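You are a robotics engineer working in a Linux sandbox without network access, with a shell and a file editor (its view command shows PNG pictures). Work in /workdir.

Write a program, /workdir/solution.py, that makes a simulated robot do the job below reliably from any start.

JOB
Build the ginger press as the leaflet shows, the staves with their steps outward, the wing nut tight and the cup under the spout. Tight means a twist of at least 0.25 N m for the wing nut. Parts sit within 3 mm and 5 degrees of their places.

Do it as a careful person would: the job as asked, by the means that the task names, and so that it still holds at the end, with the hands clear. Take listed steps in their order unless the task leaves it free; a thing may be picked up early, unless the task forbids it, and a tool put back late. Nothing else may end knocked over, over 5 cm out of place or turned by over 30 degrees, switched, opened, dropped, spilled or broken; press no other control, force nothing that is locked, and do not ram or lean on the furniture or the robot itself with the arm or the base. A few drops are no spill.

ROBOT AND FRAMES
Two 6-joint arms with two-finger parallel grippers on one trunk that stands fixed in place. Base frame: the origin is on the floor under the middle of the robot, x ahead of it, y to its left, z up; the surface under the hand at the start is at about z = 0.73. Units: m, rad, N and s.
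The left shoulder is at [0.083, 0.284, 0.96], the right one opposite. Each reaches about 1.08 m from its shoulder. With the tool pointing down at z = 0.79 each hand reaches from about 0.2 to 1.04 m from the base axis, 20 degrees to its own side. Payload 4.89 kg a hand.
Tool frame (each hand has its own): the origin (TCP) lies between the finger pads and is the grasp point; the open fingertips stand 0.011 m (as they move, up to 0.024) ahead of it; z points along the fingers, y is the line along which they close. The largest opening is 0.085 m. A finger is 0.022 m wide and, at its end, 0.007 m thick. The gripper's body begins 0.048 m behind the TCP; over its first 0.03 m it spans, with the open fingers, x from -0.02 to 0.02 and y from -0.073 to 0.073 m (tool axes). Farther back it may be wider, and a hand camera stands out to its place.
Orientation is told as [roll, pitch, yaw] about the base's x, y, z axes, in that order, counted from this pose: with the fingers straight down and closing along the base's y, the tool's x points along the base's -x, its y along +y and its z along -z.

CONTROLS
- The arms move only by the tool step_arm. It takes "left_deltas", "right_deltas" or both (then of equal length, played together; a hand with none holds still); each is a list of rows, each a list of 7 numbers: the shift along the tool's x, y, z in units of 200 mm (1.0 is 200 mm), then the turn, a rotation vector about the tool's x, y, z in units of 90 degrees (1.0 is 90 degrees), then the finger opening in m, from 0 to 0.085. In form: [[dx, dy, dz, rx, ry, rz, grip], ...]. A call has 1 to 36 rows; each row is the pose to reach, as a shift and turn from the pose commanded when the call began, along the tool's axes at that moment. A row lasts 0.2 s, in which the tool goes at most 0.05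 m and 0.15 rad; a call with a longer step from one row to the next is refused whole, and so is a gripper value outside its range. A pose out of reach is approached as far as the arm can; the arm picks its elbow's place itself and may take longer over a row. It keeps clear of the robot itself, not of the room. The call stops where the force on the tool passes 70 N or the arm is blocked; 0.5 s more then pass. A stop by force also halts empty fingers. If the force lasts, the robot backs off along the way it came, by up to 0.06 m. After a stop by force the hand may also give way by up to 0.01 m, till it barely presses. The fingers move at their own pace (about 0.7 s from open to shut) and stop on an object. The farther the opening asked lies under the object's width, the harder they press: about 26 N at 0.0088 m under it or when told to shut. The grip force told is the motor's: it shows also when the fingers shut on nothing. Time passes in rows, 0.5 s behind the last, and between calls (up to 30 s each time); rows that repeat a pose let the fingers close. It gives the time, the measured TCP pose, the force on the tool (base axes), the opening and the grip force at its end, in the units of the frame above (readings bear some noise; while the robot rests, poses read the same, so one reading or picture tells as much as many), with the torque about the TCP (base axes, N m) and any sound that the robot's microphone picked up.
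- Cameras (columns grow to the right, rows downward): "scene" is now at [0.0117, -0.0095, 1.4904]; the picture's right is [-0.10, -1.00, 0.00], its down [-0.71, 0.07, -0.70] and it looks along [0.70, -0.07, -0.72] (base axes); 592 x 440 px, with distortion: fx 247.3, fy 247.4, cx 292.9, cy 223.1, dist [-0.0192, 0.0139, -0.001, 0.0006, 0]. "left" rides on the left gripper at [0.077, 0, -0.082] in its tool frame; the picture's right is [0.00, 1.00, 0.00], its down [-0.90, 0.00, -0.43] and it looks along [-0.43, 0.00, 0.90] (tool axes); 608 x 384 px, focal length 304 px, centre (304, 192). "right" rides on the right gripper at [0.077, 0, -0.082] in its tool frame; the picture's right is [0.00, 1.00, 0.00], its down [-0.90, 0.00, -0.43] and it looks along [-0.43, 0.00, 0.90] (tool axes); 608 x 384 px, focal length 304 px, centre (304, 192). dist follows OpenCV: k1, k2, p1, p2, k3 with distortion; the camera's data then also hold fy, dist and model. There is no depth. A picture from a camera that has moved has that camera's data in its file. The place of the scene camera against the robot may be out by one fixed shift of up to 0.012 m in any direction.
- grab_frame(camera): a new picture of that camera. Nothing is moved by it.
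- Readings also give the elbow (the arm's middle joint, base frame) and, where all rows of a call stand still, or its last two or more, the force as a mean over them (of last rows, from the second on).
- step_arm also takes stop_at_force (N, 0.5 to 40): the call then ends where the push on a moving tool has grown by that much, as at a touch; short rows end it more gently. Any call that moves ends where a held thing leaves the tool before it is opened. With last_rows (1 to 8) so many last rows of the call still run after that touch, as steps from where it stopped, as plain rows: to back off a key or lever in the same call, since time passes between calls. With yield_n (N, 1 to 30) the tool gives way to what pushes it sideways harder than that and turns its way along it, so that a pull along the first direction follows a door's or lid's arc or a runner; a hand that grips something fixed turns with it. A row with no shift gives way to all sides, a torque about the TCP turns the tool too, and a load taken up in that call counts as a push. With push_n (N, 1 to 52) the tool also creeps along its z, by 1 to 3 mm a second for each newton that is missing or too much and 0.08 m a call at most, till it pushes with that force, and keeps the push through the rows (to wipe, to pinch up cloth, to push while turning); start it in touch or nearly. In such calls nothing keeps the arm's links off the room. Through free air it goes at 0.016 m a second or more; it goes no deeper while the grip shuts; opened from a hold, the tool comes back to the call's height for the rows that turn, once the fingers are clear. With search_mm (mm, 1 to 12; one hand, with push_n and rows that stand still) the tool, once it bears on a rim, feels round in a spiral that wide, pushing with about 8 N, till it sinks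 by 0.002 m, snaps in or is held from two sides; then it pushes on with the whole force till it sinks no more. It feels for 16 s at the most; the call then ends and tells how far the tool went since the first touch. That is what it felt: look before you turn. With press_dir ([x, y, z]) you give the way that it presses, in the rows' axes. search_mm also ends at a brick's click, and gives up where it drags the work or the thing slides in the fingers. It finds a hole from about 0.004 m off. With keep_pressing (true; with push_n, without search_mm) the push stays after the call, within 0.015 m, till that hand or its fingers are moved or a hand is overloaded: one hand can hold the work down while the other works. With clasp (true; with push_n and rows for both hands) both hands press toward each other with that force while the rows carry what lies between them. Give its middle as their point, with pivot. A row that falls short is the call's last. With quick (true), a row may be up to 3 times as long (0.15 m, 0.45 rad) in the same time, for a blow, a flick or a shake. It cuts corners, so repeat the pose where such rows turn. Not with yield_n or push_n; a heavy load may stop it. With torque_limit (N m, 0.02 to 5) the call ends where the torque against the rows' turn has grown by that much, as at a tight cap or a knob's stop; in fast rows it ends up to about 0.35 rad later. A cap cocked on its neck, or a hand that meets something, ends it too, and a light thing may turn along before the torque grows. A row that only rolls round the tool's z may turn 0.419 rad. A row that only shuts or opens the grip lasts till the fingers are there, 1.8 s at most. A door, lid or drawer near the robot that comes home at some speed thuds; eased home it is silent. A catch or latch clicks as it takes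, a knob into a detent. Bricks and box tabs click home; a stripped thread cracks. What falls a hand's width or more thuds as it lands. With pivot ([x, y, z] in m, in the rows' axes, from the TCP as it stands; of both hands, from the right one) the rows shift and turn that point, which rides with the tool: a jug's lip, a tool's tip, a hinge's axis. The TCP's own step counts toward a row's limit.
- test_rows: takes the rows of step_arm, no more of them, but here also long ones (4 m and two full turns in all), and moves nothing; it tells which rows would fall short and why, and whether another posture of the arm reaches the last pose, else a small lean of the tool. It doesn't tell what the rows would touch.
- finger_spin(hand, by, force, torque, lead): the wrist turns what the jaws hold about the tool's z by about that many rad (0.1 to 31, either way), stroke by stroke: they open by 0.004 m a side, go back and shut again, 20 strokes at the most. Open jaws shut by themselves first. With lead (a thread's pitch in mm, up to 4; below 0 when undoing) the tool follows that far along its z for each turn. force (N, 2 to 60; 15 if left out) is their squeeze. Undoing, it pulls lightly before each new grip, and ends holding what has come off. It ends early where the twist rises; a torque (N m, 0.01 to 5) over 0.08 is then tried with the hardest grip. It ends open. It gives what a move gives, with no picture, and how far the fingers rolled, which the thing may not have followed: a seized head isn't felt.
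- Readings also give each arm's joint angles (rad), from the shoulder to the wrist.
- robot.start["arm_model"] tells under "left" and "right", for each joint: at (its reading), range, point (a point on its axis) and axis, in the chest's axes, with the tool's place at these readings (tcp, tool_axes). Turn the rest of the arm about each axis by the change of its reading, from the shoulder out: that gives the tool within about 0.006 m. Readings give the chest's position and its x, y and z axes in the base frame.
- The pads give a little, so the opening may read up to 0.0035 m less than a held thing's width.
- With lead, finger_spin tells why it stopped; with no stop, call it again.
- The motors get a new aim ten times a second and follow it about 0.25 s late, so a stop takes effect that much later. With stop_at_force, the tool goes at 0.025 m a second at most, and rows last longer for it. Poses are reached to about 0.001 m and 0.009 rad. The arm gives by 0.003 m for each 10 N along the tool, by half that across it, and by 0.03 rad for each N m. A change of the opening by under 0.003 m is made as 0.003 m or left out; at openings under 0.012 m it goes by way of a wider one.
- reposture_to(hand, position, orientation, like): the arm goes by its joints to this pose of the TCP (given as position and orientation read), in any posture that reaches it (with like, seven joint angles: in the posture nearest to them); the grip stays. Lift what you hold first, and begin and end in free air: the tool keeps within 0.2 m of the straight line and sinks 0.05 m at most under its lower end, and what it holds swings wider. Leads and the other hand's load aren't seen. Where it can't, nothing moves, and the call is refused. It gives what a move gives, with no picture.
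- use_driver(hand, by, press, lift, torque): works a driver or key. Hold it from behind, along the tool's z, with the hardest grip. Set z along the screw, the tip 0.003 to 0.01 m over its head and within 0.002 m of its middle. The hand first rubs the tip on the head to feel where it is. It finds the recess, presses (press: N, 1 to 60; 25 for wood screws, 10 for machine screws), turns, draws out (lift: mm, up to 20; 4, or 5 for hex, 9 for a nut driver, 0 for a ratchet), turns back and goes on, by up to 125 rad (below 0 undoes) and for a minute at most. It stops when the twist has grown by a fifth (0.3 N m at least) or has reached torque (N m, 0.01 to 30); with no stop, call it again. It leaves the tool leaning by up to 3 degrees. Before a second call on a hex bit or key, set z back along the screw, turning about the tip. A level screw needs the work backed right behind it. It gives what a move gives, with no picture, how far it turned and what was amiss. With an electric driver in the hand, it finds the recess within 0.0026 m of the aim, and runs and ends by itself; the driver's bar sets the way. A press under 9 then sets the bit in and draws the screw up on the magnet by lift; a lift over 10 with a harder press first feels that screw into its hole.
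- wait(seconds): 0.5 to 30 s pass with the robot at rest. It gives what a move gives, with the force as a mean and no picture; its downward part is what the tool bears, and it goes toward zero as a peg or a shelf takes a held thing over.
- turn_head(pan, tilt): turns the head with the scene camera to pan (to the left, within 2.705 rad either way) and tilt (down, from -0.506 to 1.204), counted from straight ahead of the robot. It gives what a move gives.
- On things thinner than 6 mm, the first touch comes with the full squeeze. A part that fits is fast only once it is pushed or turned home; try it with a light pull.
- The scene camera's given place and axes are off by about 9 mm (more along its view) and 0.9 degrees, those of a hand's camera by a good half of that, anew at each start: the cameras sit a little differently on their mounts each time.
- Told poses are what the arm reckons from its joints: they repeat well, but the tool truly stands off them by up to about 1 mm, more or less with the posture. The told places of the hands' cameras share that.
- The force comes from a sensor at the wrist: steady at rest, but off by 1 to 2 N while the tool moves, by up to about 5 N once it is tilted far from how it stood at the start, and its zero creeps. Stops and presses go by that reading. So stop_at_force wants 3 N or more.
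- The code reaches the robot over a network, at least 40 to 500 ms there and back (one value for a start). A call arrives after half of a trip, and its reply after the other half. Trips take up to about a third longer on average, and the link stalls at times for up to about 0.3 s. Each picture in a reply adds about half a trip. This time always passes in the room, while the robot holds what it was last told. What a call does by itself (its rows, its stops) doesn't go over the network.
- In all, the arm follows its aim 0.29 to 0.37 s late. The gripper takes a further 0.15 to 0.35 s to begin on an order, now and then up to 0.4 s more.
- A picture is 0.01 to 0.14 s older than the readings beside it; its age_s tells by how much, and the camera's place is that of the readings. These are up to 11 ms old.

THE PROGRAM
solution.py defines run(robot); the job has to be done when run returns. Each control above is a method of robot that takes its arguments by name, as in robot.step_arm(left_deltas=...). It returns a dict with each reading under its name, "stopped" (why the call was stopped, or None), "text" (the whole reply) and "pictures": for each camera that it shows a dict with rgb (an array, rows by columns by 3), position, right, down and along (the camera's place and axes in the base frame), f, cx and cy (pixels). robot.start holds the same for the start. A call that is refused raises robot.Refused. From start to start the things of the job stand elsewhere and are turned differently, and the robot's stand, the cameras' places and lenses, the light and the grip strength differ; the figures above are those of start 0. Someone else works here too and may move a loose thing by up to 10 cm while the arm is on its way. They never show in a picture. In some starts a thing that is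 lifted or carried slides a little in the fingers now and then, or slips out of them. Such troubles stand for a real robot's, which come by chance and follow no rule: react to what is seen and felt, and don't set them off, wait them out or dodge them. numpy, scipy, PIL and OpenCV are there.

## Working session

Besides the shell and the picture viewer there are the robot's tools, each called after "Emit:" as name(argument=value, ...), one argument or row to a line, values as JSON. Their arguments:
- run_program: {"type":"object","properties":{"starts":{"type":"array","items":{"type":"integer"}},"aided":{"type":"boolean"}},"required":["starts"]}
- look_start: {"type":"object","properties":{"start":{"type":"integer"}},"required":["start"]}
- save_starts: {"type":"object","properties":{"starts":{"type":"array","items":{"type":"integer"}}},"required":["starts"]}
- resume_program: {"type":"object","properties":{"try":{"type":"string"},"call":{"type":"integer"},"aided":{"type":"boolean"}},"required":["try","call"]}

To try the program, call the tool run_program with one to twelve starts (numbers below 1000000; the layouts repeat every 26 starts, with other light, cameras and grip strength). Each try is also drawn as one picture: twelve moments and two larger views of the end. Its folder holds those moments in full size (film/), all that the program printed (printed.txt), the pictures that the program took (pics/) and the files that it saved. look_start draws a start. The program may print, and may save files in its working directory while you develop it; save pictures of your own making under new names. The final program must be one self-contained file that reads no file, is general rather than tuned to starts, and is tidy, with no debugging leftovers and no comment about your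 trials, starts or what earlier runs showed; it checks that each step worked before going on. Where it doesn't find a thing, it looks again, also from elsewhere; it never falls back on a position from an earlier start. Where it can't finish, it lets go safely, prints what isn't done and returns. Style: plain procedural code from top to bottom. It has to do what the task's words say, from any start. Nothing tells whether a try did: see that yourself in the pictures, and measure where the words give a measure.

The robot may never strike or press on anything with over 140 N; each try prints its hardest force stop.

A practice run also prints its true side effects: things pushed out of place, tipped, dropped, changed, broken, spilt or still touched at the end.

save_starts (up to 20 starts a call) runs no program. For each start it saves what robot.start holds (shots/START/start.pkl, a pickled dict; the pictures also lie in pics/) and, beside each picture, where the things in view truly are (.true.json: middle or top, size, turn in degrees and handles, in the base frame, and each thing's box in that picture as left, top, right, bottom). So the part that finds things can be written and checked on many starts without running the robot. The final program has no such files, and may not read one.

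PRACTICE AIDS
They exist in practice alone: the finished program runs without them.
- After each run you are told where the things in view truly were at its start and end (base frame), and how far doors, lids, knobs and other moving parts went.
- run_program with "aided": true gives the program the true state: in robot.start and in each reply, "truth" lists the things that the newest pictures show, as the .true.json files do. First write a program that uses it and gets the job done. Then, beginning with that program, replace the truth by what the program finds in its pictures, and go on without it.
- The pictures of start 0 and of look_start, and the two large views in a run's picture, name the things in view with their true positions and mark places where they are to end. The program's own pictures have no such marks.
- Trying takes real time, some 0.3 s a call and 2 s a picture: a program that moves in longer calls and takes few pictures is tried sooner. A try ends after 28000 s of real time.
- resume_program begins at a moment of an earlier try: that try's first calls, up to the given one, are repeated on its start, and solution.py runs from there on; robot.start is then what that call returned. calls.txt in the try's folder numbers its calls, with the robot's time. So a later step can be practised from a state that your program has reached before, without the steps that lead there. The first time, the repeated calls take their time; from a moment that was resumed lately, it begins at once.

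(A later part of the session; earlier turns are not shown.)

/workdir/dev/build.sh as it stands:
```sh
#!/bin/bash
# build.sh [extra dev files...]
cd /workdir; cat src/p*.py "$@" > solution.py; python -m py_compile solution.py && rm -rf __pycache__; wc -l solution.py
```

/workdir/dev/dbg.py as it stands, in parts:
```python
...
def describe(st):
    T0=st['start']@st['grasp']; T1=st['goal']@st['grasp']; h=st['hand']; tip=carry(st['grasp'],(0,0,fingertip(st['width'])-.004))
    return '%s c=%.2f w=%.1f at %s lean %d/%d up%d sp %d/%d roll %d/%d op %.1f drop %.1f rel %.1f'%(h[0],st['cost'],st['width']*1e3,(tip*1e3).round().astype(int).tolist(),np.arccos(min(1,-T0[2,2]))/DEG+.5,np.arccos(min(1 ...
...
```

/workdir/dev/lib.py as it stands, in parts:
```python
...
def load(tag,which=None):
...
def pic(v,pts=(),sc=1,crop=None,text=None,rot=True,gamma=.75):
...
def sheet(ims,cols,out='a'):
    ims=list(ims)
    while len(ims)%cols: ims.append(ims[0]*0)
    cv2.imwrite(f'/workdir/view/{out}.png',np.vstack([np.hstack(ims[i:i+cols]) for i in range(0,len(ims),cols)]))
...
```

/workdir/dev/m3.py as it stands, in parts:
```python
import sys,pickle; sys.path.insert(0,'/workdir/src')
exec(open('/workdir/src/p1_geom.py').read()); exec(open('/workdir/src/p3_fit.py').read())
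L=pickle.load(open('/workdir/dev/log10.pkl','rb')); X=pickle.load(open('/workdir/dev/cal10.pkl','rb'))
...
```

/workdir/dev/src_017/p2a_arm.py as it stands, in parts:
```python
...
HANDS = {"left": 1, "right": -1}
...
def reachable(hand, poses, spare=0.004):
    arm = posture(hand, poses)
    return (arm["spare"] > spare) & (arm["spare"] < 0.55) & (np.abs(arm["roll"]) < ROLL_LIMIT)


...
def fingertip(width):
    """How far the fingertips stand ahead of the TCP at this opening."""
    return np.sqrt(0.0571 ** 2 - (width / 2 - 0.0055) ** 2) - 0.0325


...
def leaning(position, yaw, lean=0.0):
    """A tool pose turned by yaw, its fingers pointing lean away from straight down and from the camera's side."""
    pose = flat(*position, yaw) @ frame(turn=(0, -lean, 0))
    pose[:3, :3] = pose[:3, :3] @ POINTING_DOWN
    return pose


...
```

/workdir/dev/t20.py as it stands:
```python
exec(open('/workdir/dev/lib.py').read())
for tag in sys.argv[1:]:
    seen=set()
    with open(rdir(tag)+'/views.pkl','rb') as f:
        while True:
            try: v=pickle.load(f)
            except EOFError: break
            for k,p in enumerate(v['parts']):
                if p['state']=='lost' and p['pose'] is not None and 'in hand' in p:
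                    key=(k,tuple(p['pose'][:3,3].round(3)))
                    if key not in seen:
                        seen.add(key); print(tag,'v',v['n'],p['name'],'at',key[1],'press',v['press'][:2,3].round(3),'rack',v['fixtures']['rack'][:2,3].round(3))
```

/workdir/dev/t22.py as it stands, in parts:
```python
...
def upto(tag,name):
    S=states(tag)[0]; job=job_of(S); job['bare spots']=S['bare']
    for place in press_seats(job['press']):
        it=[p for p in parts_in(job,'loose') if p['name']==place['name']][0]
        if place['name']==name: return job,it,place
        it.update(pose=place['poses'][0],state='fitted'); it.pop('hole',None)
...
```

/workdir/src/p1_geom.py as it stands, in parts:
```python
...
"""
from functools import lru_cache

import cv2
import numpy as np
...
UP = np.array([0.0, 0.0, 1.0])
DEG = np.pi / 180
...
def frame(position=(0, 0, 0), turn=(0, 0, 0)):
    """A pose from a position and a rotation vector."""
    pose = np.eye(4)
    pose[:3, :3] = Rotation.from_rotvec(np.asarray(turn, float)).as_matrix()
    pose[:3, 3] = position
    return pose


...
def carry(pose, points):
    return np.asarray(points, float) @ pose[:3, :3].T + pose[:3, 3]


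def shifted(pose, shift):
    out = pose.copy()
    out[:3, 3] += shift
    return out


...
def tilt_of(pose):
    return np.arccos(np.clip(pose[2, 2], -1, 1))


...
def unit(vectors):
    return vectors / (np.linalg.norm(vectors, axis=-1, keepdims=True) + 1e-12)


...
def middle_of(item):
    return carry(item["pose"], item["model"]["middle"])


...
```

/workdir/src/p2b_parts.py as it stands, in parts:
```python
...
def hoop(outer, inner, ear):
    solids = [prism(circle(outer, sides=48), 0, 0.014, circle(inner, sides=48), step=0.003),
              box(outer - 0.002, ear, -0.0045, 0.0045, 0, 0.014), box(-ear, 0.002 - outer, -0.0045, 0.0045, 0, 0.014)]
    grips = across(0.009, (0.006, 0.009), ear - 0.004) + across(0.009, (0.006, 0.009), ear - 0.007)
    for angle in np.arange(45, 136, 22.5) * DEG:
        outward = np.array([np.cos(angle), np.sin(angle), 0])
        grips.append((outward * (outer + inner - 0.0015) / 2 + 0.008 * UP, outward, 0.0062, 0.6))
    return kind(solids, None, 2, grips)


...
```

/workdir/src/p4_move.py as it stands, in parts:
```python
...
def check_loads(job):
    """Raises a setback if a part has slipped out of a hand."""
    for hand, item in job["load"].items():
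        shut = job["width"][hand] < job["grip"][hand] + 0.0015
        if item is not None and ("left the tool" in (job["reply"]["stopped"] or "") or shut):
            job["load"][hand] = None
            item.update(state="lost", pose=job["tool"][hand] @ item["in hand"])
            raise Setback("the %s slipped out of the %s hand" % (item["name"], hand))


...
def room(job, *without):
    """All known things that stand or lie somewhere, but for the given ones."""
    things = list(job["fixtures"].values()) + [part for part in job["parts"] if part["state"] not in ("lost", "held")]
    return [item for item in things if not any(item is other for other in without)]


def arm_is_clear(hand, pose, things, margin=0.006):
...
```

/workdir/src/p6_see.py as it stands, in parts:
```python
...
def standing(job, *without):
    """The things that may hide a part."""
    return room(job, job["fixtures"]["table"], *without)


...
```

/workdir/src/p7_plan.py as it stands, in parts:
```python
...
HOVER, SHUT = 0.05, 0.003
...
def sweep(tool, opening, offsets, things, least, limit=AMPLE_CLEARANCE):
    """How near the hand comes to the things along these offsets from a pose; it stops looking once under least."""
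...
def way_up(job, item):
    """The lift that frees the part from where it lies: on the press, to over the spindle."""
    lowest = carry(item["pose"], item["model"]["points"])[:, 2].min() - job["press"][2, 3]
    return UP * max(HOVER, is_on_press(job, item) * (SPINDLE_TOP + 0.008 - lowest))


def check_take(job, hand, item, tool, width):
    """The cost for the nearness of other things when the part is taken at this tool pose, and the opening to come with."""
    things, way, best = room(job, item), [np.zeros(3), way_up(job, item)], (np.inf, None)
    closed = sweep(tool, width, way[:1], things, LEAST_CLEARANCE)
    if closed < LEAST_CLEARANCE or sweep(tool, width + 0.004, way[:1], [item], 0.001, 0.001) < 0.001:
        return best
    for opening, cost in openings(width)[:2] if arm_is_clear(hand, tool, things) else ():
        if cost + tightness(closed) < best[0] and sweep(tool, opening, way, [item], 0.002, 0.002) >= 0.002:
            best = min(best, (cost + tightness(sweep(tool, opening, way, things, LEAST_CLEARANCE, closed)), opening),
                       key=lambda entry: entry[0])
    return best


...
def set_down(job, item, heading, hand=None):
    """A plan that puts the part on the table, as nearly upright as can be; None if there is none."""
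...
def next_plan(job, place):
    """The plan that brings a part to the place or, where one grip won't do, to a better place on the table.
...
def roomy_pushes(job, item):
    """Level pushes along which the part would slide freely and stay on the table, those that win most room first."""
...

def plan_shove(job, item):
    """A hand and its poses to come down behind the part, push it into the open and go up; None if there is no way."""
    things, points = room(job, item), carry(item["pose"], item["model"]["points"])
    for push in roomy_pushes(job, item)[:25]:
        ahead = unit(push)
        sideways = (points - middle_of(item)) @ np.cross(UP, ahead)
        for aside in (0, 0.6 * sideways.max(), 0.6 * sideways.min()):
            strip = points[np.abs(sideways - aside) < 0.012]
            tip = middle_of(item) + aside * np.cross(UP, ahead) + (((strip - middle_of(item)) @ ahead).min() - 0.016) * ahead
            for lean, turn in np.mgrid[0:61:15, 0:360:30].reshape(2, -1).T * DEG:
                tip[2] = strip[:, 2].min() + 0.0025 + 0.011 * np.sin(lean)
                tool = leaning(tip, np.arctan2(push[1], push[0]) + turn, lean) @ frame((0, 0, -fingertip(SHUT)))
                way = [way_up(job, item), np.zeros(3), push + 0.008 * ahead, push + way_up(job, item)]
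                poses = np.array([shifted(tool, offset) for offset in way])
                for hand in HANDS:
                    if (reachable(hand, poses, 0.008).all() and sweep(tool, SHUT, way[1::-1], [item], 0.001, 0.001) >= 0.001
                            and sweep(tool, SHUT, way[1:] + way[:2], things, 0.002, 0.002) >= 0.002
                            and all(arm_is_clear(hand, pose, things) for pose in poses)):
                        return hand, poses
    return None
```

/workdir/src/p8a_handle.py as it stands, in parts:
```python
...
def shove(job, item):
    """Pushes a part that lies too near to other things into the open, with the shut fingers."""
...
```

```bash
cd /workdir && python3 - <<'E'
def sub(p,old,new,n=1):
    s=open(p).read(); assert s.count(old)>=1,(p,old); open(p,'w').write(s.replace(old,new))
sub('src/p2b_parts.py','''np.arange(45, 136, 22.5) * DEG''','''np.arange(30, 151, 15) * DEG''')
sub('src/p2b_parts.py','''(outer + inner - 0.0015) / 2 + 0.008 * UP, outward, 0.0062, 0.6))''','''(outer + inner - 0.002) / 2 + 0.008 * UP, outward, 0.0067, 0.6))''')
sub('src/p7_plan.py','sweep(tool, width + 0.004, way[:1], [item], 0.001, 0.001) < 0.001','sweep(tool, width + 0.004, way[:1], [item], 0.0002, 0.0002) < 0.0002')
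E
cat > dev/t23.py <<'E'
import sys; sys.argv=['x']; __name__='x'; exec(open('/workdir/dev/t22.py').read())
for tag in ('018_start1','018_start4'):
    job,it,place=upto(tag,'narrow hoop'); st=next_plan(job,place); print(tag,st and (st['place']['on_press'],describe(st)))
for tag in ['018_start%d'%k for k in (0,7,1,2,4,5,6,20)]:
    for when in ('puck','wing nut'):
        job,it,place=upto(tag,when); it=[p for p in job['parts'] if p['name']=='wing nut'][0]; st=set_down(job,it,0); print(tag,when,middle_of(it)[:2].round(2),st and (round(tilt_of(st['goal'])/DEG),describe(st)[:60]))
E
python3 dev/t23.py
```

```text
018_start1 (False, 'l c=3.51 w=6.7 at [-39, 16, 10] lean 15/15 up0 sp 36/104 roll -38/7 op 24.7 drop 0.0 rel 24.7')
018_start4 (False, 'l c=4.86 w=6.7 at [34, 26, 11] lean 30/30 up0 sp 38/322 roll 7/70 op 24.7 drop 0.0 rel 24.7')
018_start0 puck [0.96 0.  ] None
018_start0 wing nut [0.96 0.  ] None
018_start7 puck [0.93 0.07] None
018_start7 wing nut [0.93 0.07] None
018_start1 puck [ 0.75 -0.04] (0, 'r c=4.44 w=57.4 at [0, 0, 19] lean 30/60 up1 sp 249/153 roll')
018_start1 wing nut [ 0.75 -0.04] (0, 'r c=3.97 w=57.4 at [0, 0, 19] lean 30/60 up1 sp 249/99 roll ')
018_start2 puck [ 0.98 -0.19] (90, 'r c=1.37 w=57.4 at [0, 0, 19] lean 15/15 up0 sp 13/253 roll ')
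018_start2 wing nut [ 0.98 -0.19] (90, 'r c=1.37 w=57.4 at [0, 0, 19] lean 15/15 up0 sp 13/271 roll ')
018_start4 puck [ 0.68 -0.2 ] (0, 'r c=4.11 w=57.4 at [0, 0, 19] lean 30/60 up1 sp 179/76 roll ')
018_start4 wing nut [ 0.68 -0.2 ] (0, 'r c=3.89 w=57.4 at [0, -4, 15] lean 45/45 up0 sp 133/312 rol')
018_start5 puck [ 0.73 -0.07] (0, 'r c=3.94 w=57.4 at [0, 0, 19] lean 30/60 up1 sp 292/122 roll')
018_start5 wing nut [ 0.73 -0.07] (0, 'r c=3.94 w=57.4 at [0, 0, 19] lean 30/60 up1 sp 292/122 roll')
018_start6 puck [ 0.82 -0.54] (0, 'r c=4.32 w=57.4 at [0, 4, 15] lean 45/45 up1 sp 209/137 roll')
018_start6 wing nut [ 0.82 -0.54] (0, 'r c=4.16 w=57.4 at [0, 4, 15] lean 45/45 up1 sp 209/59 roll ')
018_start20 puck [ 1.   -0.36] (90, 'r c=0.84 w=57.4 at [0, 0, 19] lean 15/15 up0 sp 43/169 roll ')
018_start20 wing nut [ 1.   -0.36] (90, 'r c=0.78 w=57.4 at [0, 0, 19] lean 15/15 up0 sp 43/212 roll ')
```

```bash
cd /workdir && python3 - <<'E'
def block(p,a,b,new):
    s=open(p).read(); i=s.index(a); j=s.index(b,i) if b else len(s); open(p,'w').write(s[:i]+new+s[j:])
block('src/p7_plan.py','def plan_shove(',None,'''def tips_behind(item, push):
    """Points just behind the part, at the level of its underside, from which a fingertip would push it this way."""
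    ahead, side, middle = unit(push), unit(np.cross(UP, push)), middle_of(item)
    points = carry(item["pose"], item["model"]["points"]) - middle
    for aside in (0, 0.6 * (points @ side).max(), 0.6 * (points @ side).min()):
        strip = points[np.abs(points @ side - aside) < 0.012]
        yield middle + aside * side + ((strip @ ahead).min() - 0.016) * ahead + strip[:, 2].min() * UP


def plan_shove(job, item):
    """A hand and its poses to come down behind the part, push it into the open and go up; None if there is no way."""
    things, lift, pushes = standing(job, item), way_up(job, item), roomy_pushes(job, item)[:30]
    angles = np.mgrid[0:61:15, 0:360:30].reshape(2, -1).T * DEG
    for least, push in product((0.008, 0.002), pushes):
        way = [lift, np.zeros(3), push + 0.008 * unit(push), push + lift]
        for tip, (lean, turn), hand in product(tips_behind(item, push), angles, HANDS):
            tool = leaning(tip + UP * (0.003 + 0.011 * np.sin(lean)), np.arctan2(push[1], push[0]) + turn, lean)
            poses = np.array([shifted(tool @ frame((0, 0, -fingertip(SHUT))), offset) for offset in way])
            if (reachable(hand, poses, 0.008).all() and sweep(poses[1], SHUT, way[1::-1], [item], 0.001, 0.001) >= 0.001
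                    and sweep(poses[1], SHUT, way[1:] + way[:2], things, least, least) >= least
                    and all(arm_is_clear(hand, pose, room(job, item)) for pose in poses)):
                return hand, poses
    return None
''')
s=open('src/p1_geom.py').read().replace('from functools import lru_cache\n','from functools import lru_cache\nfrom itertools import product\n'); open('src/p1_geom.py','w').write(s)
E
export OMP_NUM_THREADS=1 OPENBLAS_NUM_THREADS=1; printf '%s\n' "018_start0 0.3 1" "018_start7 0.3 2" "018_start1 0.3 3" "018_start4 0.3 4" | timeout 570 xargs -P2 -L1 python3 dev/mock.py 2>&1 | sed 's/slipped out of the/slip/g; s/ hand//g' | cut -c1-900
```

```text
018_start0 148s ['stave slip left', 'stave slip left', 'stave slip left', 'block slip right', "  shove ('right', [0.934, -0.036, 0.76], [0.033, 0.019])", 'SETBACK there was no room to take the wing nut', 'DONE 723.3'] relays 5 noobs 0 heights 
018_start7 191s ['stave slip left', 'stave slip left', 'narrow hoop slip left', 'plate slip right', "  shove ('right', [0.912, 0.014, 0.761], [0.037, 0.037])", 'SETBACK there was no room to take the wing nut', "  shove ('left', [0.943, 0.131, 0.759], [0.019, -0.033])", 'SETBACK there was no room to take the wing nut', 'DONE 753.7'] relays 6 noobs 0 heights 
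018_start1 260s ['puck slip right', 'puck slip right', 'stave slip right', 'stave slip left', 'stave slip left', 'stave slip right', 'stave slip left', 'stave slip left', "  shove ('left', [0.883, 0.054, 0.759], [0.037, 0.037])", 'SETBACK there was no room to take the stave', 'wing nut slip right', 'cup slip right', 'DONE 1037.6'] relays 11 noobs 1 heights 
```

```bash
cd /workdir
dev/build.sh dev/dbg.py
```

```text
2246 solution.py
```

Emit:
run_program(
  starts=[0,1,2,6,7,20],
  aided=true,
)

```text
start 0: the program ran to its end; ended at 2074 s after 969 calls; force stops 0; side effects: none; picture: runs/019_start0/film.png
truly, at the start (base frame, m): stave middle [0.644, 0.311, 0.774], turned -6.0 degrees; stave middle [0.64, 0.27, 0.774], turned -6.0 degrees; stave middle [0.635, 0.228, 0.774], turned -6.0 degrees; stave middle [0.63, 0.186, 0.774], turned -6.0 degrees; stave middle [0.625, 0.144, 0.774], turned -6.0 degrees; stave middle [0.699, 0.305, 0.774], turned -6.0 degrees; stave middle [0.694, 0.263, 0.774], turned -6.0 degrees; stave middle [0.69, 0.222, 0.774], turned -6.0 degrees; stave middle [0.685, 0.18, 0.774], turned -6.0 degrees; stave middle [0.68, 0.138, 0.774], turned -6.0 degrees; wide hoop middle [0.825, 0.285, 0.737], turned 8.0 degrees; narrow hoop middle [0.978, 0.487, 0.737], turned 113.0 degrees; puck of grated ginger middle [0.636, -0.03, 0.74], turned 22.0 degrees; puck of grated ginger middle [0.907, -0.352, 0.74], turned 172.0 degrees; pressing plate middle [0.874, -0.195, 0.744], turned 38.0 degrees; pressing block middle [0.986, -0.136, 0.738], turned 57.0 degrees
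truly, at the end (base frame, m): 
Trying again: the puck slipped out of the right hand
Trying again: the wide hoop isn't where it was
Trying again: the wide hoop isn't where it was
Trying again: the wide hoop isn't where it was
Trying again: what was seen from afar is another thing
Trying again: what was seen from afar is another thing
Trying again: what was seen from afar is another thing
Trying again: the wide hoop isn't where it was
Trying again: the wide hoop isn't where it was
Trying again: what was seen from afar is another thing
Trying again: the narrow hoop has slid too far in the hand
Trying again: there was no room to take the wing nut
Trying again: the wing nut slipped out of the right hand
Trying again: the wing nut has slid too far in the hand
Trying again: the wing nut slipped out of the right hand
Trying again: the wing nut slipped out of the right hand
Trying again: the wing nut has slid too far in the hand
Trying again: the wing nut has shifted
The press is built.

start 1: the program ran to its end; ended at 1935 s after 1045 calls; force stops 0; side effects: none; picture: runs/019_start1/film.png
truly, at the start (base frame, m): stave middle [0.763, 0.237, 0.774], turned -14.0 degrees; stave middle [0.753, 0.196, 0.774], turned -14.0 degrees; stave middle [0.743, 0.155, 0.774], turned -14.0 degrees; stave middle [0.733, 0.114, 0.774], turned -14.0 degrees; stave middle [0.722, 0.074, 0.774], turned -14.0 degrees; stave middle [0.816, 0.223, 0.774], turned -14.0 degrees; stave middle [0.806, 0.182, 0.774], turned -14.0 degrees; stave middle [0.796, 0.142, 0.774], turned -14.0 degrees; stave middle [0.786, 0.101, 0.774], turned -14.0 degrees; stave middle [0.776, 0.06, 0.774], turned -14.0 degrees; wide hoop middle [0.994, -0.231, 0.737], turned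 165.0 degrees; narrow hoop middle [1.018, 0.316, 0.737], turned 173.0 degrees; puck of grated ginger middle [0.7, -0.189, 0.74], turned 43.0 degrees; puck of grated ginger middle [0.925, -0.536, 0.74], turned 15.0 degrees; pressing plate middle [0.731, -0.459, 0.744], turned -173.0 degrees; pressing block middle [0.812, -0.342, 0.738], turned -80.0 degrees
truly, at the end (base frame, m): stave middle [0.892, -0.091, 0.835], turned -72.0 degrees; stave middle [0.842, -0.055, 0.835], turned -180.0 degrees; stave middle [0.849, -0.033, 0.835], turned 144.0 degrees; stave middle [0.849, -0.077, 0.835], turned -144.0 degrees; stave middle [0.868, -0.019, 0.835], turned 108.0 degrees; stave middle [0.868, -0.091, 0.835], turned -108.0 degrees; wide hoop middle [0.88, -0.055, 0.817], turned 180.0 degrees; narrow hoop middle [0.88, -0.055, 0.862], turned 0.0 degrees; puck of grated ginger middle [0.879, -0.056, 0.82], turned 46.0 degrees; pressing plate middle [0.88, -0.055, 0.864], turned -142.0 degrees; pressing block middle [0.88, -0.054, 0.886], turned -90.0 degrees; thrust ring middle [0.88, -0.055, 0.9], turned 125.0 degrees; juice cup middle [0.88, -0.155, 0.76], turned -15.0 degrees; wing nut middle [0.88, -0.055, 0.921], turned -163.0 degrees
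Trying again: the fingers met something over the narrow hoop
Trying again: the fingers didn't close on the plate as they should
Trying again: the wing nut doesn't go into its place
The press is built.

start 2: the program ran to its end; ended at 1718 s after 769 calls; force stops 0; side effects: none; picture: runs/019_start2/film.png
truly, at the start (base frame, m): stave middle [0.694, 0.313, 0.774], turned 6.0 degrees; stave middle [0.698, 0.271, 0.774], turned 6.0 degrees; stave middle [0.703, 0.229, 0.774], turned 6.0 degrees; stave middle [0.707, 0.188, 0.774], turned 6.0 degrees; stave middle [0.712, 0.146, 0.774], turned 6.0 degrees; stave middle [0.749, 0.319, 0.774], turned 6.0 degrees; stave middle [0.753, 0.277, 0.774], turned 6.0 degrees; stave middle [0.758, 0.235, 0.774], turned 6.0 degrees; stave middle [0.762, 0.194, 0.774], turned 6.0 degrees; stave middle [0.767, 0.152, 0.774], turned 6.0 degrees; wide hoop middle [0.882, 0.107, 0.737], turned -96.0 degrees; narrow hoop middle [0.93, 0.273, 0.737], turned -112.0 degrees; puck of grated ginger middle [1.049, -0.329, 0.74], turned 56.0 degrees; puck of grated ginger middle [0.758, -0.33, 0.74], turned -18.0 degrees; pressing plate middle [0.719, -0.426, 0.744], turned -98.0 degrees; pressing block middle [0.902, -0.451, 0.738], turned -76.0 degrees
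truly, at the end (base frame, m): stave middle [0.818, -0.019, 0.835], turned 108.0 degrees; stave middle [0.818, -0.091, 0.835], turned -107.0 degrees; stave middle [0.842, -0.091, 0.835], turned -72.0 degrees; stave middle [0.799, -0.077, 0.835], turned -144.0 degrees; stave middle [0.799, -0.033, 0.835], turned 144.0 degrees; stave middle [0.792, -0.055, 0.835], turned -180.0 degrees; wide hoop middle [0.831, -0.055, 0.817], turned 0.0 degrees; narrow hoop middle [0.83, -0.055, 0.862], turned 180.0 degrees; puck of grated ginger middle [0.831, -0.056, 0.82], turned -1.0 degrees; pressing plate middle [0.83, -0.054, 0.864], turned -72.0 degrees; pressing block middle [0.83, -0.055, 0.886], turned 90.0 degrees; thrust ring middle [0.83, -0.055, 0.9], turned -157.0 degrees; juice cup middle [0.83, -0.155, 0.76], turned 122.0 degrees; wing nut middle [0.83, -0.055, 0.921], turned -165.0 degrees; stave holder middle [0.73, 0.232, 0.74], turned -84.0 degrees
Trying again: the puck isn't where it was
Trying again: the cup has shifted
Trying again: the cup sticks on its way down
The press is built.

start 6: the program ran to its end; ended at 1753 s after 918 calls; force stops 0; side effects: none; picture: runs/019_start6/film.png
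truly, at the start (base frame, m): stave middle [0.681, 0.221, 0.774], turned -2.0 degrees; stave middle [0.679, 0.179, 0.774], turned -2.0 degrees; stave middle [0.677, 0.137, 0.774], turned -2.0 degrees; stave middle [0.676, 0.095, 0.774], turned -2.0 degrees; stave middle [0.674, 0.053, 0.774], turned -2.0 degrees; stave middle [0.736, 0.219, 0.774], turned -2.0 degrees; stave middle [0.734, 0.177, 0.774], turned -2.0 degrees; stave middle [0.732, 0.135, 0.774], turned -2.0 degrees; stave middle [0.731, 0.093, 0.774], turned -2.0 degrees; stave middle [0.729, 0.051, 0.774], turned -2.0 degrees; wide hoop middle [0.918, 0.158, 0.737], turned -162.0 degrees; narrow hoop middle [0.969, 0.336, 0.737], turned -151.0 degrees; puck of grated ginger middle [1.002, -0.251, 0.74], turned -48.0 degrees; puck of grated ginger middle [0.706, -0.029, 0.74], turned 126.0 degrees; pressing plate middle [0.883, -0.371, 0.744], turned 179.0 degrees; pressing block middle [0.788, -0.23, 0.738], turned -159.0 degrees
truly, at the end (base frame, m): stave middle [0.892, -0.091, 0.835], turned -72.0 degrees; stave middle [0.842, -0.055, 0.835], turned -180.0 degrees; stave middle [0.868, -0.019, 0.835], turned 108.0 degrees; stave middle [0.85, -0.077, 0.835], turned -144.0 degrees; stave middle [0.849, -0.033, 0.835], turned 144.0 degrees; stave middle [0.868, -0.091, 0.835], turned -108.0 degrees; wide hoop middle [0.88, -0.055, 0.817], turned 180.0 degrees; narrow hoop middle [0.88, -0.055, 0.862], turned 180.0 degrees; puck of grated ginger middle [0.88, -0.056, 0.82], turned 125.0 degrees; pressing plate middle [0.88, -0.055, 0.864], turned -156.0 degrees; pressing block middle [0.88, -0.055, 0.886], turned -92.0 degrees; thrust ring middle [0.88, -0.055, 0.9], turned -97.0 degrees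; juice cup middle [0.88, -0.155, 0.76], turned -28.0 degrees; wing nut middle [0.88, -0.055, 0.921], turned -163.0 degrees
Trying again: the fingers didn't close on the washer as they should
Trying again: the cup sticks on its way down
The press is built.

start 7: the program ran to its end; ended at 604 s after 221 calls; force stops 0; side effects: press stave2 on the floor; picture: runs/019_start7/film.png
truly, at the start (base frame, m): stave middle [0.673, 0.438, 0.774], turned 0.0 degrees; stave middle [0.674, 0.396, 0.774], turned 0.0 degrees; stave middle [0.674, 0.354, 0.774], turned 0.0 degrees; stave middle [0.674, 0.312, 0.774], turned 0.0 degrees; stave middle [0.675, 0.27, 0.774], turned 0.0 degrees; stave middle [0.728, 0.438, 0.774], turned 0.0 degrees; stave middle [0.729, 0.396, 0.774], turned 0.0 degrees; stave middle [0.729, 0.354, 0.774], turned 0.0 degrees; stave middle [0.729, 0.312, 0.774], turned 0.0 degrees; stave middle [0.73, 0.27, 0.774], turned 0.0 degrees; wide hoop middle [0.881, 0.289, 0.737], turned -36.0 degrees; narrow hoop middle [0.93, 0.465, 0.737], turned 165.0 degrees; puck of grated ginger middle [0.771, -0.158, 0.74], turned 15.0 degrees; puck of grated ginger middle [0.866, -0.223, 0.74], turned 162.0 degrees; pressing plate middle [0.872, -0.116, 0.744], turned -40.0 degrees; pressing block middle [0.652, -0.229, 0.738], turned -82.0 degrees
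truly, at the end (base frame, m): stave middle [0.673, 0.438, 0.774], turned 0.0 degrees; stave middle [0.674, 0.396, 0.774], turned 0.0 degrees; stave middle [0.756, 0.185, 0.006], turned -65.0 degrees; stave middle [0.674, 0.312, 0.774], turned 0.0 degrees; stave middle [0.675, 0.27, 0.774], turned 0.0 degrees; stave middle [0.728, 0.438, 0.774], turned 0.0 degrees; stave middle [0.729, 0.396, 0.774], turned 0.0 degrees; stave middle [0.729, 0.354, 0.774], turned 0.0 degrees; stave middle [0.729, 0.312, 0.774], turned 0.0 degrees; stave middle [0.73, 0.27, 0.774], turned 0.0 degrees; wide hoop middle [0.881, 0.289, 0.737], turned -36.0 degrees; narrow hoop middle [0.93, 0.465, 0.737], turned 165.0 degrees; puck of grated ginger middle [0.83, 0.095, 0.82], turned 30.0 degrees; puck of grated ginger middle [0.829, 0.095, 0.84], turned -177.0 degrees; pressing plate middle [0.872, -0.116, 0.744], turned -40.0 degrees; pressing block middle [0.652, -0.229, 0.738], turned -82.0 degrees
Trying again: the stave slipped out of the left hand
Not finished: not found: stave
Not in place: stave, stave, stave, stave, stave, stave, stave, stave, stave, stave, wide hoop, narrow hoop, plate, block, washer, wing nut, cup
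The wing nut isn't tight.

start 20: the program ran to its end; ended at 2592 s after 967 calls; force stops 0; side effects: none; picture: runs/019_start20/film.png
truly, at the start (base frame, m): stave middle [0.74, 0.3, 0.774], turned -4.0 degrees; stave middle [0.737, 0.258, 0.774], turned -4.0 degrees; stave middle [0.735, 0.216, 0.774], turned -4.0 degrees; stave middle [0.732, 0.174, 0.774], turned -4.0 degrees; stave middle [0.729, 0.132, 0.774], turned -4.0 degrees; stave middle [0.795, 0.296, 0.774], turned -4.0 degrees; stave middle [0.792, 0.254, 0.774], turned -4.0 degrees; stave middle [0.789, 0.213, 0.774], turned -4.0 degrees; stave middle [0.787, 0.171, 0.774], turned -4.0 degrees; stave middle [0.784, 0.129, 0.774], turned -4.0 degrees; wide hoop middle [1.045, 0.127, 0.737], turned 135.0 degrees; narrow hoop middle [0.931, 0.38, 0.737], turned -122.0 degrees; puck of grated ginger middle [0.854, -0.244, 0.74], turned 103.0 degrees; puck of grated ginger middle [0.767, -0.125, 0.74], turned 72.0 degrees; pressing plate middle [0.806, -0.39, 0.744], turned 87.0 degrees; pressing block middle [0.725, -0.308, 0.738], turned 53.0 degrees
truly, at the end (base frame, m): stave middle [0.892, -0.005, 0.835], turned -180.0 degrees; stave middle [0.899, 0.017, 0.835], turned 144.0 degrees; stave middle [0.899, -0.028, 0.835], turned -145.0 degrees; stave middle [0.919, 0.031, 0.835], turned 109.0 degrees; stave middle [0.919, -0.041, 0.835], turned -108.0 degrees; wide hoop middle [0.93, -0.005, 0.817], turned 180.0 degrees; narrow hoop middle [0.93, -0.005, 0.862], turned -180.0 degrees; puck of grated ginger middle [0.93, -0.005, 0.82], turned 112.0 degrees; pressing plate middle [0.931, -0.005, 0.864], turned 90.0 degrees; pressing block middle [0.93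, -0.005, 0.886], turned 90.0 degrees; thrust ring middle [0.751, 0.093, 0.744], turned 78.0 degrees; juice cup middle [0.838, -0.47, 0.752], turned -149.0 degrees; wing nut middle [0.998, -0.357, 0.742], turned 76.0 degrees; stave holder middle [0.762, 0.215, 0.74], turned -94.0 degrees
Trying again: the stave slipped out of the left hand
Trying again: the stave slipped out of the left hand
Trying again: the wide hoop slipped out of the left hand
Trying again: what was seen from afar is another thing
Trying again: what was seen from afar is another thing
Trying again: what was seen from afar is another thing
Trying again: what was seen from afar is another thing
Trying again: what was seen from afar is another thing
Trying again: the washer slipped out of the right hand
Trying again: there was no room to take the washer
Trying again: there was no room to take the washer
Trying again: there was no room to take the washer
Trying again: there was no room to take the washer
Trying again: there was no room to take the washer
Trying again: there was no room to take the washer
Trying again: there was no room to take the washer
Trying again: there was no room to take the washer
Trying again: there was no room to take the washer
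Trying again: there was no room to take the washer
Trying again: there was no room to take the washer
Trying again: there was no room to take the washer
Trying again: there was no room to take the washer
Trying again: there was no room to take the washer
Trying again: there was no room to take the washer
Trying again: there was no room to take the washer
Trying again: there was no room to take the washer
Trying again: there was no room to take the washer
Trying again: there was no room to take the washer
Trying again: there was no room to take the washer
Not finished: too many tries at one step
Not in place: washer, wing nut, cup
The wing nut isn't tight.
```

```bash
cd /workdir
python3 dev/t20.py 019_start0 019_start7 019_start20 | sed 's/np.float64//g' | cut -c1-150; grep -n -B6 -A3 'slipped' runs/019_start7/out.txt | cut -c1-190 | head -30; grep -A14 'washer slipped' runs/019_start20/out.txt | cut -c1-190
```

```text
019_start0 v 27 puck at ((0.907), (-0.354), (0.78)) press [0.831 0.045] rack [0.663 0.224]
019_start0 v 139 narrow hoop at ((0.841), (0.185), (0.73)) press [0.831 0.045] rack [0.663 0.224]
019_start0 v 172 wing nut at ((0.665), (-0.048), (0.783)) press [0.831 0.045] rack [0.663 0.224]
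019_start0 v 183 wing nut at ((0.675), (-0.098), (0.779)) press [0.831 0.045] rack [0.663 0.224]
019_start0 v 190 wing nut at ((0.666), (-0.023), (0.786)) press [0.831 0.045] rack [0.663 0.224]
019_start7 v 39 stave at ((0.703), (0.301), (0.975)) press [0.83  0.095] rack [0.701 0.354]
019_start20 v 76 stave at ((0.847), (0.046), (0.851)) press [ 0.93  -0.004] rack [0.761 0.216]
019_start20 v 82 stave at ((0.738), (-0.08), (0.745)) press [ 0.93  -0.004] rack [0.761 0.216]
019_start20 v 112 wide hoop at ((1.045), (0.129), (0.78)) press [ 0.93  -0.004] rack [0.761 0.216]
019_start20 v 116 wide hoop at ((1.042), (0.133), (0.73)) press [ 0.93  -0.004] rack [0.761 0.216]
019_start20 v 123 wide hoop at ((1.042), (0.134), (0.73)) press [ 0.93  -0.004] rack [0.761 0.216]
019_start20 v 189 washer at ((0.729), (-0.239), (0.897)) press [ 0.93  -0.004] rack [0.761 0.216]
019_start20 v 193 washer at ((0.746), (0.095), (0.744)) press [ 0.93  -0.004] rack [0.761 0.216]
019_start20 v 209 washer at ((0.757), (0.093), (0.744)) press [ 0.93  -0.004] rack [0.761 0.216]
33-stave t=260 call 106 press l c=1.07 w=16.5 at [-2, 0, 66] lean 0/0 up0 sp 305/39 roll -5/-21 op 27.5 drop 1.5 rel 34.5
34-    v38 l call 108
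35-  rack 0.65 [0.6, 0.2, -0.2, 0.0]
36-  seen stave 0.87 [-0.5, 0.4, -0.4] [-0.1, -0.5, -0.4]
37-  grip 16.5 16.4 27.4 [0.4, 0.1, 0.1] [-0.5, 0.0, -0.3]
38-   # 116 step_arm STOP stopped in row 8 (left hand): the held thing left the tool; the commanded pose is now the  heard: thud
39:SETBACK the stave slipped out of the left hand
40-   # 117 step_arm  heard: thud
41-    v39 l call 118
42-    v40 l call 120
SETBACK the washer slipped out of the right hand
    v189 r call 706
    v190 l call 708
    v191 l call 710
    v192 l call 712
    identify washer 2 [0.72, 0.7, 0.67, 0.64]
  search_round washer loose 0.72 ([0.7514, 0.0939, 0.744], [-0.0, 1.0, -0.0], 77)
  shove ('left', [0.723, 0.071, 0.755], [0.08, -0.021])
   # 717 step_arm STOP stopped in row 13 (left hand): the force on the tool changed by as much as was asked; the  
SETBACK there was no room to take the washer
    v193 l call 720
    v194 l call 722
    v195 l call 724
    v196 l call 726
    identify washer 2 [0.69, 0.67, 0.64, 0.63]
```

```bash
cd /workdir && python3 dev/v.py 019_start20 189,190,191,192 washer 2>&1 | tail -2; cat dev/v.py; grep -E 'shove|STOP' runs/019_start20/out.txt | tail -n 12 | cut -c1-100; cp view/a.png view/b.png; cat > /tmp/q.py <<'E'
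exec(open('/workdir/dev/lib.py').read())
vs=load('019_start7',[38,39,40,41]); sheet([pic(v,sc=.62) for v in vs],4,'c')
E
python3 /tmp/q.py
```

```text
# v.py TAG n,n,... [name] [zoom px]: views with the believed poses drawn
exec(open('/workdir/dev/lib.py').read())
tag=sys.argv[1]; ns=[int(x) for x in sys.argv[2].split(',')]; name=sys.argv[3] if len(sys.argv)>3 else None; W=int(sys.argv[4]) if len(sys.argv)>4 else 0
allv=load(tag,ns); ims=[]
for v in allv:
    job=job_of(v); items=[]
    for p in job['parts']:
        if p['pose'] is None or p['state']=='lost': continue
        if p['state']=='held':
            h=min(HANDS,key=lambda h:norm((v['tool'][h]@p['in hand'])[:3,3]-p['pose'][:3,3]))
            p['pose']=v['tool'][h]@p['in hand']
        if name in (None,'all',p['name']): items.append(p)
    pts=[visible_edges(v,p,[q for q in standing(job,p)])[1] for p in items] if name!='none' else []
    if W:
        held=[p for p in items if p['state']=='held'] or items
        c=min((project(v,middle_of(p)[None])[0] for p in held),key=lambda u:norm(u-(304,192)))
        ims.append(pic(v,pts,sc=450/W,crop=(*c,W,W)))
    else: ims.append(pic(v,pts))
sheet(ims,4 if W else 3)
  shove ('left', [0.723, 0.071, 0.755], [0.08, -0.021])
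   # 899 step_arm STOP stopped in row 13 (left hand): the force on the tool changed by as much as wa
  shove ('left', [0.723, 0.071, 0.755], [0.08, -0.021])
   # 912 step_arm STOP stopped in row 13 (left hand): the force on the tool changed by as much as wa
  shove ('left', [0.723, 0.071, 0.755], [0.08, -0.021])
   # 925 step_arm STOP stopped in row 13 (left hand): the force on the tool changed by as much as wa
  shove ('left', [0.723, 0.071, 0.755], [0.08, -0.021])
   # 938 step_arm STOP stopped in row 13 (left hand): the force on the tool changed by as much as wa
  shove ('left', [0.723, 0.071, 0.755], [0.08, -0.021])
   # 951 step_arm STOP stopped in row 13 (left hand): the force on the tool changed by as much as wa
  shove ('left', [0.723, 0.071, 0.755], [0.08, -0.021])
   # 964 step_arm STOP stopped in row 13 (left hand): the force on the tool changed by as much as wa
```

View /workdir/view/b.png

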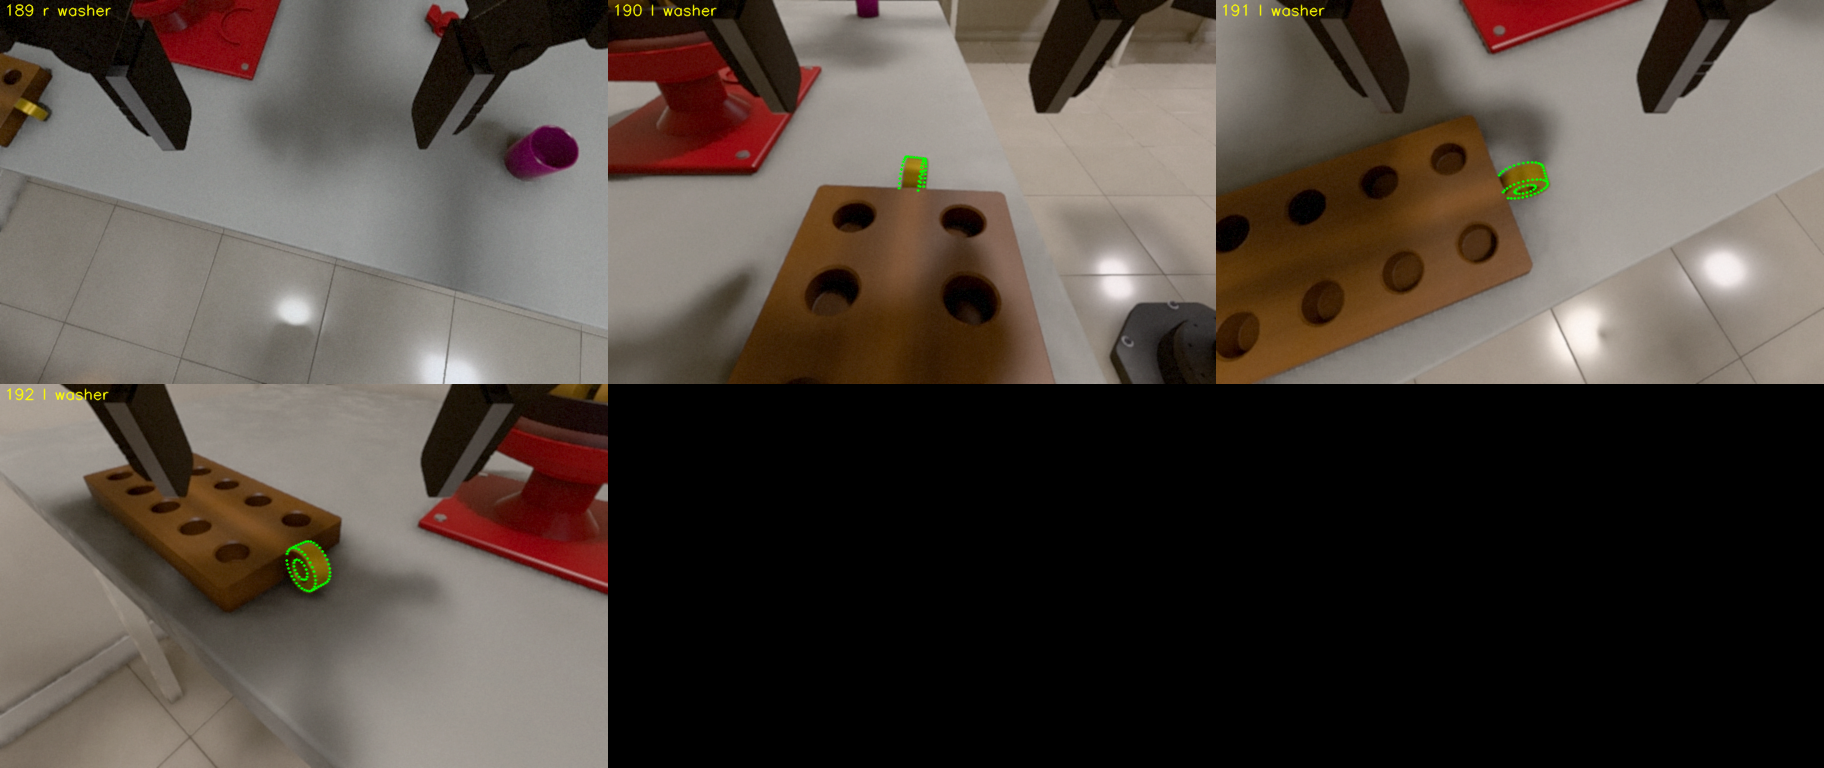

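View /workdir/view/c.png

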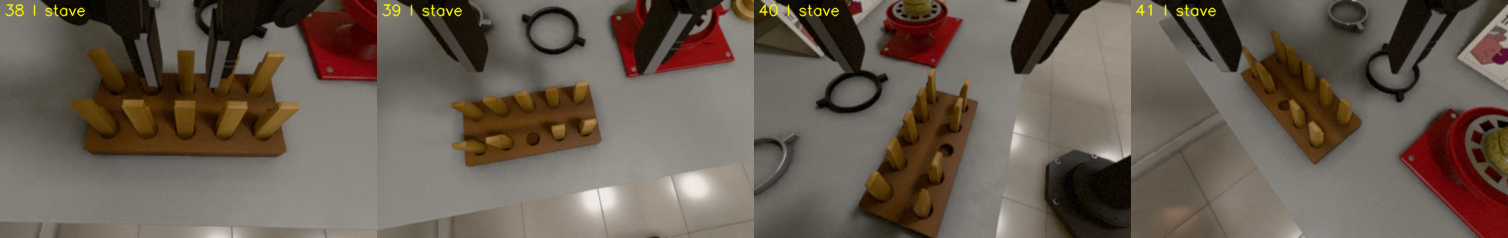

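```bash
cd /workdir && grep -E '^ *(71[5-9]) ' runs/019_start20/calls.txt | cut -c1-330; echo; grep -A3 '  shove' runs/019_start0/out.txt | cut -c1-120; echo; grep -B9 'cup sticks' runs/019_start2/out.txt | cut -c1-170;  grep -B3 'cup sticks' runs/019_start6/out.txt | cut -c1-170; echo; grep -B3 -E "close on the (plate|washer)|met something over" runs/019_start{1,6}/out.txt -h | cut -c1-170;  grep -B3 "doesn't go into" runs/019_start1/out.txt | cut -c1-170
```

```text
715 1600.5 s wait
716 1605.2 s step_arm
717 1608.4 s step_arm
718 1610.1 s step_arm
719 1618.2 s step_arm

  shove ('right', [0.925, -0.034, 0.759], [0.037, 0.01])
SETBACK there was no room to take the wing nut
    v166 l call 581
    v167 l call 583

    anchor right [0.0, 0.0, 0.0] 0
  in hand 2 0.68 0.68 [-0.1, -0.2, 0.1] [-0.2, 1.5, -0.0] foot [-0.0, -0.7, -0.1] w 47.1
    v148 l call 724
    anchor left [0.0, 0.0, 0.0] 0
    v149 r call 725
    anchor right [0.0, 0.0, 0.0] 0
  in hand 2 0.65 0.65 [-0.2, 0.2, -0.5] [-0.3, -0.5, 0.1] foot [-0.3, 0.4, 0.5] w 47.1
   # 727 step_arm STOP stopped in row 2 (right hand): the force on the tool changed by as much as was asked; the  
  down 5.2 True [0.6, -1.2, 0.9]
SETBACK the cup sticks on its way down
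  in hand 2 0.57 0.62 [-0.7, 0.3, -1.2] [-0.1, 1.5, 0.1] foot [-0.5, -0.3, 1.3] w 46.8
   # 876 step_arm STOP stopped in row 2 (right hand): the force on the tool changed by as much as was asked; the  
  down 6.0 True [0.5, 0.4, -0.1]
SETBACK the cup sticks on its way down

    v94 r call 393
  seen narrow hoop 0.72 [-0.2, -0.2, 0.2] [0.0, -0.0, -0.0]
   # 395 step_arm STOP stopped in row 8 (right hand): the force on the tool changed by as much as was asked; the  
SETBACK the fingers met something over the narrow hoop
--
    v106 r call 434
  seen plate 0.85 [0.5, -0.2, 0.2] [-0.0, -0.1, 2.4]
  grip 34.0 22.1 0.1 [0.1, -0.2, 1.1] [0.3, -0.3, -0.8]
SETBACK the fingers didn't close on the plate as they should
--
    v105 r call 423
  seen washer 0.79 [0.3, -0.2, 0.0] [-0.0, -0.0, -1.2]
  grip 28.0 16.0 0.0 [0.1, 0.7, -0.8] [0.3, 0.2, -0.6]
SETBACK the fingers didn't close on the washer as they should
  entry [-1.2, -2.1, 0.0] off [-0.8, -1.5, 4.6] True [0.4, -0.1, 0.6]
   # 580 step_arm STOP stopped in row 5 (right hand): the force on the tool changed by as much as was asked; the  
  entry [1.2, -2.1, 0.0] off [0.1, -0.6, 3.2] True [-2.1, 2.2, -0.6]
SETBACK the wing nut doesn't go into its place
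```

```bash
cd /workdir && grep -E "^wide hoop|seen wide|identify wide|search_round wide|SETBACK" runs/019_start0/out.txt | head -n 22 | cut -c1-150; echo; grep -E "identify wide|search_round wide|seen wide" runs/019_start20/out.txt | head -n 6| cut -c1-150; grep -h -A1 trace runs/019_start*/out.txt | grep trace | cut -c1-200
```

```text
SETBACK the puck slipped out of the right hand
wide hoop t=717 call 331 press l c=1.44 w=9.0 at [63, 0, 9] lean 0/0 up0 sp 127/86 roll -77/102 op 27.0 drop 5.0 rel 27.0
  seen wide hoop 0.36 [-0.2, 0.3, 0.3] [-0.0, -0.0, -0.3]
SETBACK the wide hoop isn't where it was
    identify wide hoop 27 [0.55, 0.55, 0.5, 0.5, 0.39, 0.39]
  search_round wide hoop loose 0.55 ([0.8255, 0.2852, 0.7377], [-0.0, -0.0, 1.0], 98)
wide hoop t=749 call 342 press l c=1.40 w=9.0 at [63, 0, 9] lean 0/0 up0 sp 128/86 roll -77/102 op 27.0 drop 5.0 rel 27.0
  seen wide hoop 0.35 [-0.2, -0.1, 0.0] [0.0, -0.0, -0.2]
SETBACK the wide hoop isn't where it was
    identify wide hoop 27 [0.55, 0.54, 0.51, 0.51, 0.41, 0.41]
  search_round wide hoop loose 0.55 ([0.8258, 0.2853, 0.7374], [-0.0, -0.0, 1.0], 98)
wide hoop t=780 call 352 press l c=1.43 w=9.0 at [63, 0, 9] lean 0/0 up0 sp 128/86 roll -77/102 op 27.0 drop 5.0 rel 27.0
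  seen wide hoop 0.35 [-0.3, -0.0, 0.2] [-0.0, -0.0, -0.2]
SETBACK the wide hoop isn't where it was
    identify wide hoop 27 [0.54, 0.54, 0.49, 0.49, 0.4, 0.39]
  search_round wide hoop lost 0.54 ([0.8258, 0.2853, 0.7375], [0.0, -0.0, 1.0], 98)
SETBACK what was seen from afar is another thing
    identify wide hoop 26 [0.53, 0.53, 0.47, 0.47, 0.36, 0.36]
  search_round wide hoop lost 0.53 ([0.8257, 0.2852, 0.7376], [0.0, -0.0, 1.0], 98)
SETBACK what was seen from afar is another thing
    identify wide hoop 26 [0.54, 0.54, 0.49, 0.49, 0.39, 0.39]
  search_round wide hoop lost 0.54 ([0.8257, 0.2852, 0.7378], [0.0, -0.0, 1.0], 98)

  seen wide hoop 0.48 [0.4, -1.1, 0.1] [-0.1, -0.0, 0.3]
    identify wide hoop 28 [0.52, 0.52, 0.48, 0.48, 0.38, 0.38]
  search_round wide hoop lost 0.52 ([1.0423, 0.1337, 0.7372], [0.0, -0.0, 1.0], 32)
    identify wide hoop 27 [0.55, 0.54, 0.48, 0.47, 0.37, 0.36]
  search_round wide hoop lost 0.55 ([1.0423, 0.1335, 0.737], [0.0, -0.0, 1.0], 32)
    identify wide hoop 28 [0.54, 0.54, 0.48, 0.48, 0.38, 0.38]
    trace 19 20 17 24 28 28 27 31 41 idle after -0.02
    trace 1 3 2 2 2 3 3 4 2 2 3 2 2 2 3 2 3 4 2 3 5 5 idle after 0.0
    trace 19 16 25 14 28 17 29 31 33 35 27 28 24 26 28 22 25 25 17 21 20 19 17 20 15 15 17 15 14 14 -2 0 -3 1 17 25 28 36 45 idle after 0.0
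    trace 16 19 27 35 26 30 37 39 P idle after -0.0
    trace 18 14 14 21 20 20 23 24 24 22 21 22 20 19 15 15 14 14 14 15 13 10 11 8 9 9 7 5 4 -8 -1 -5 2 7 11 24 29 36 34 36 47 idle after -0.001
```

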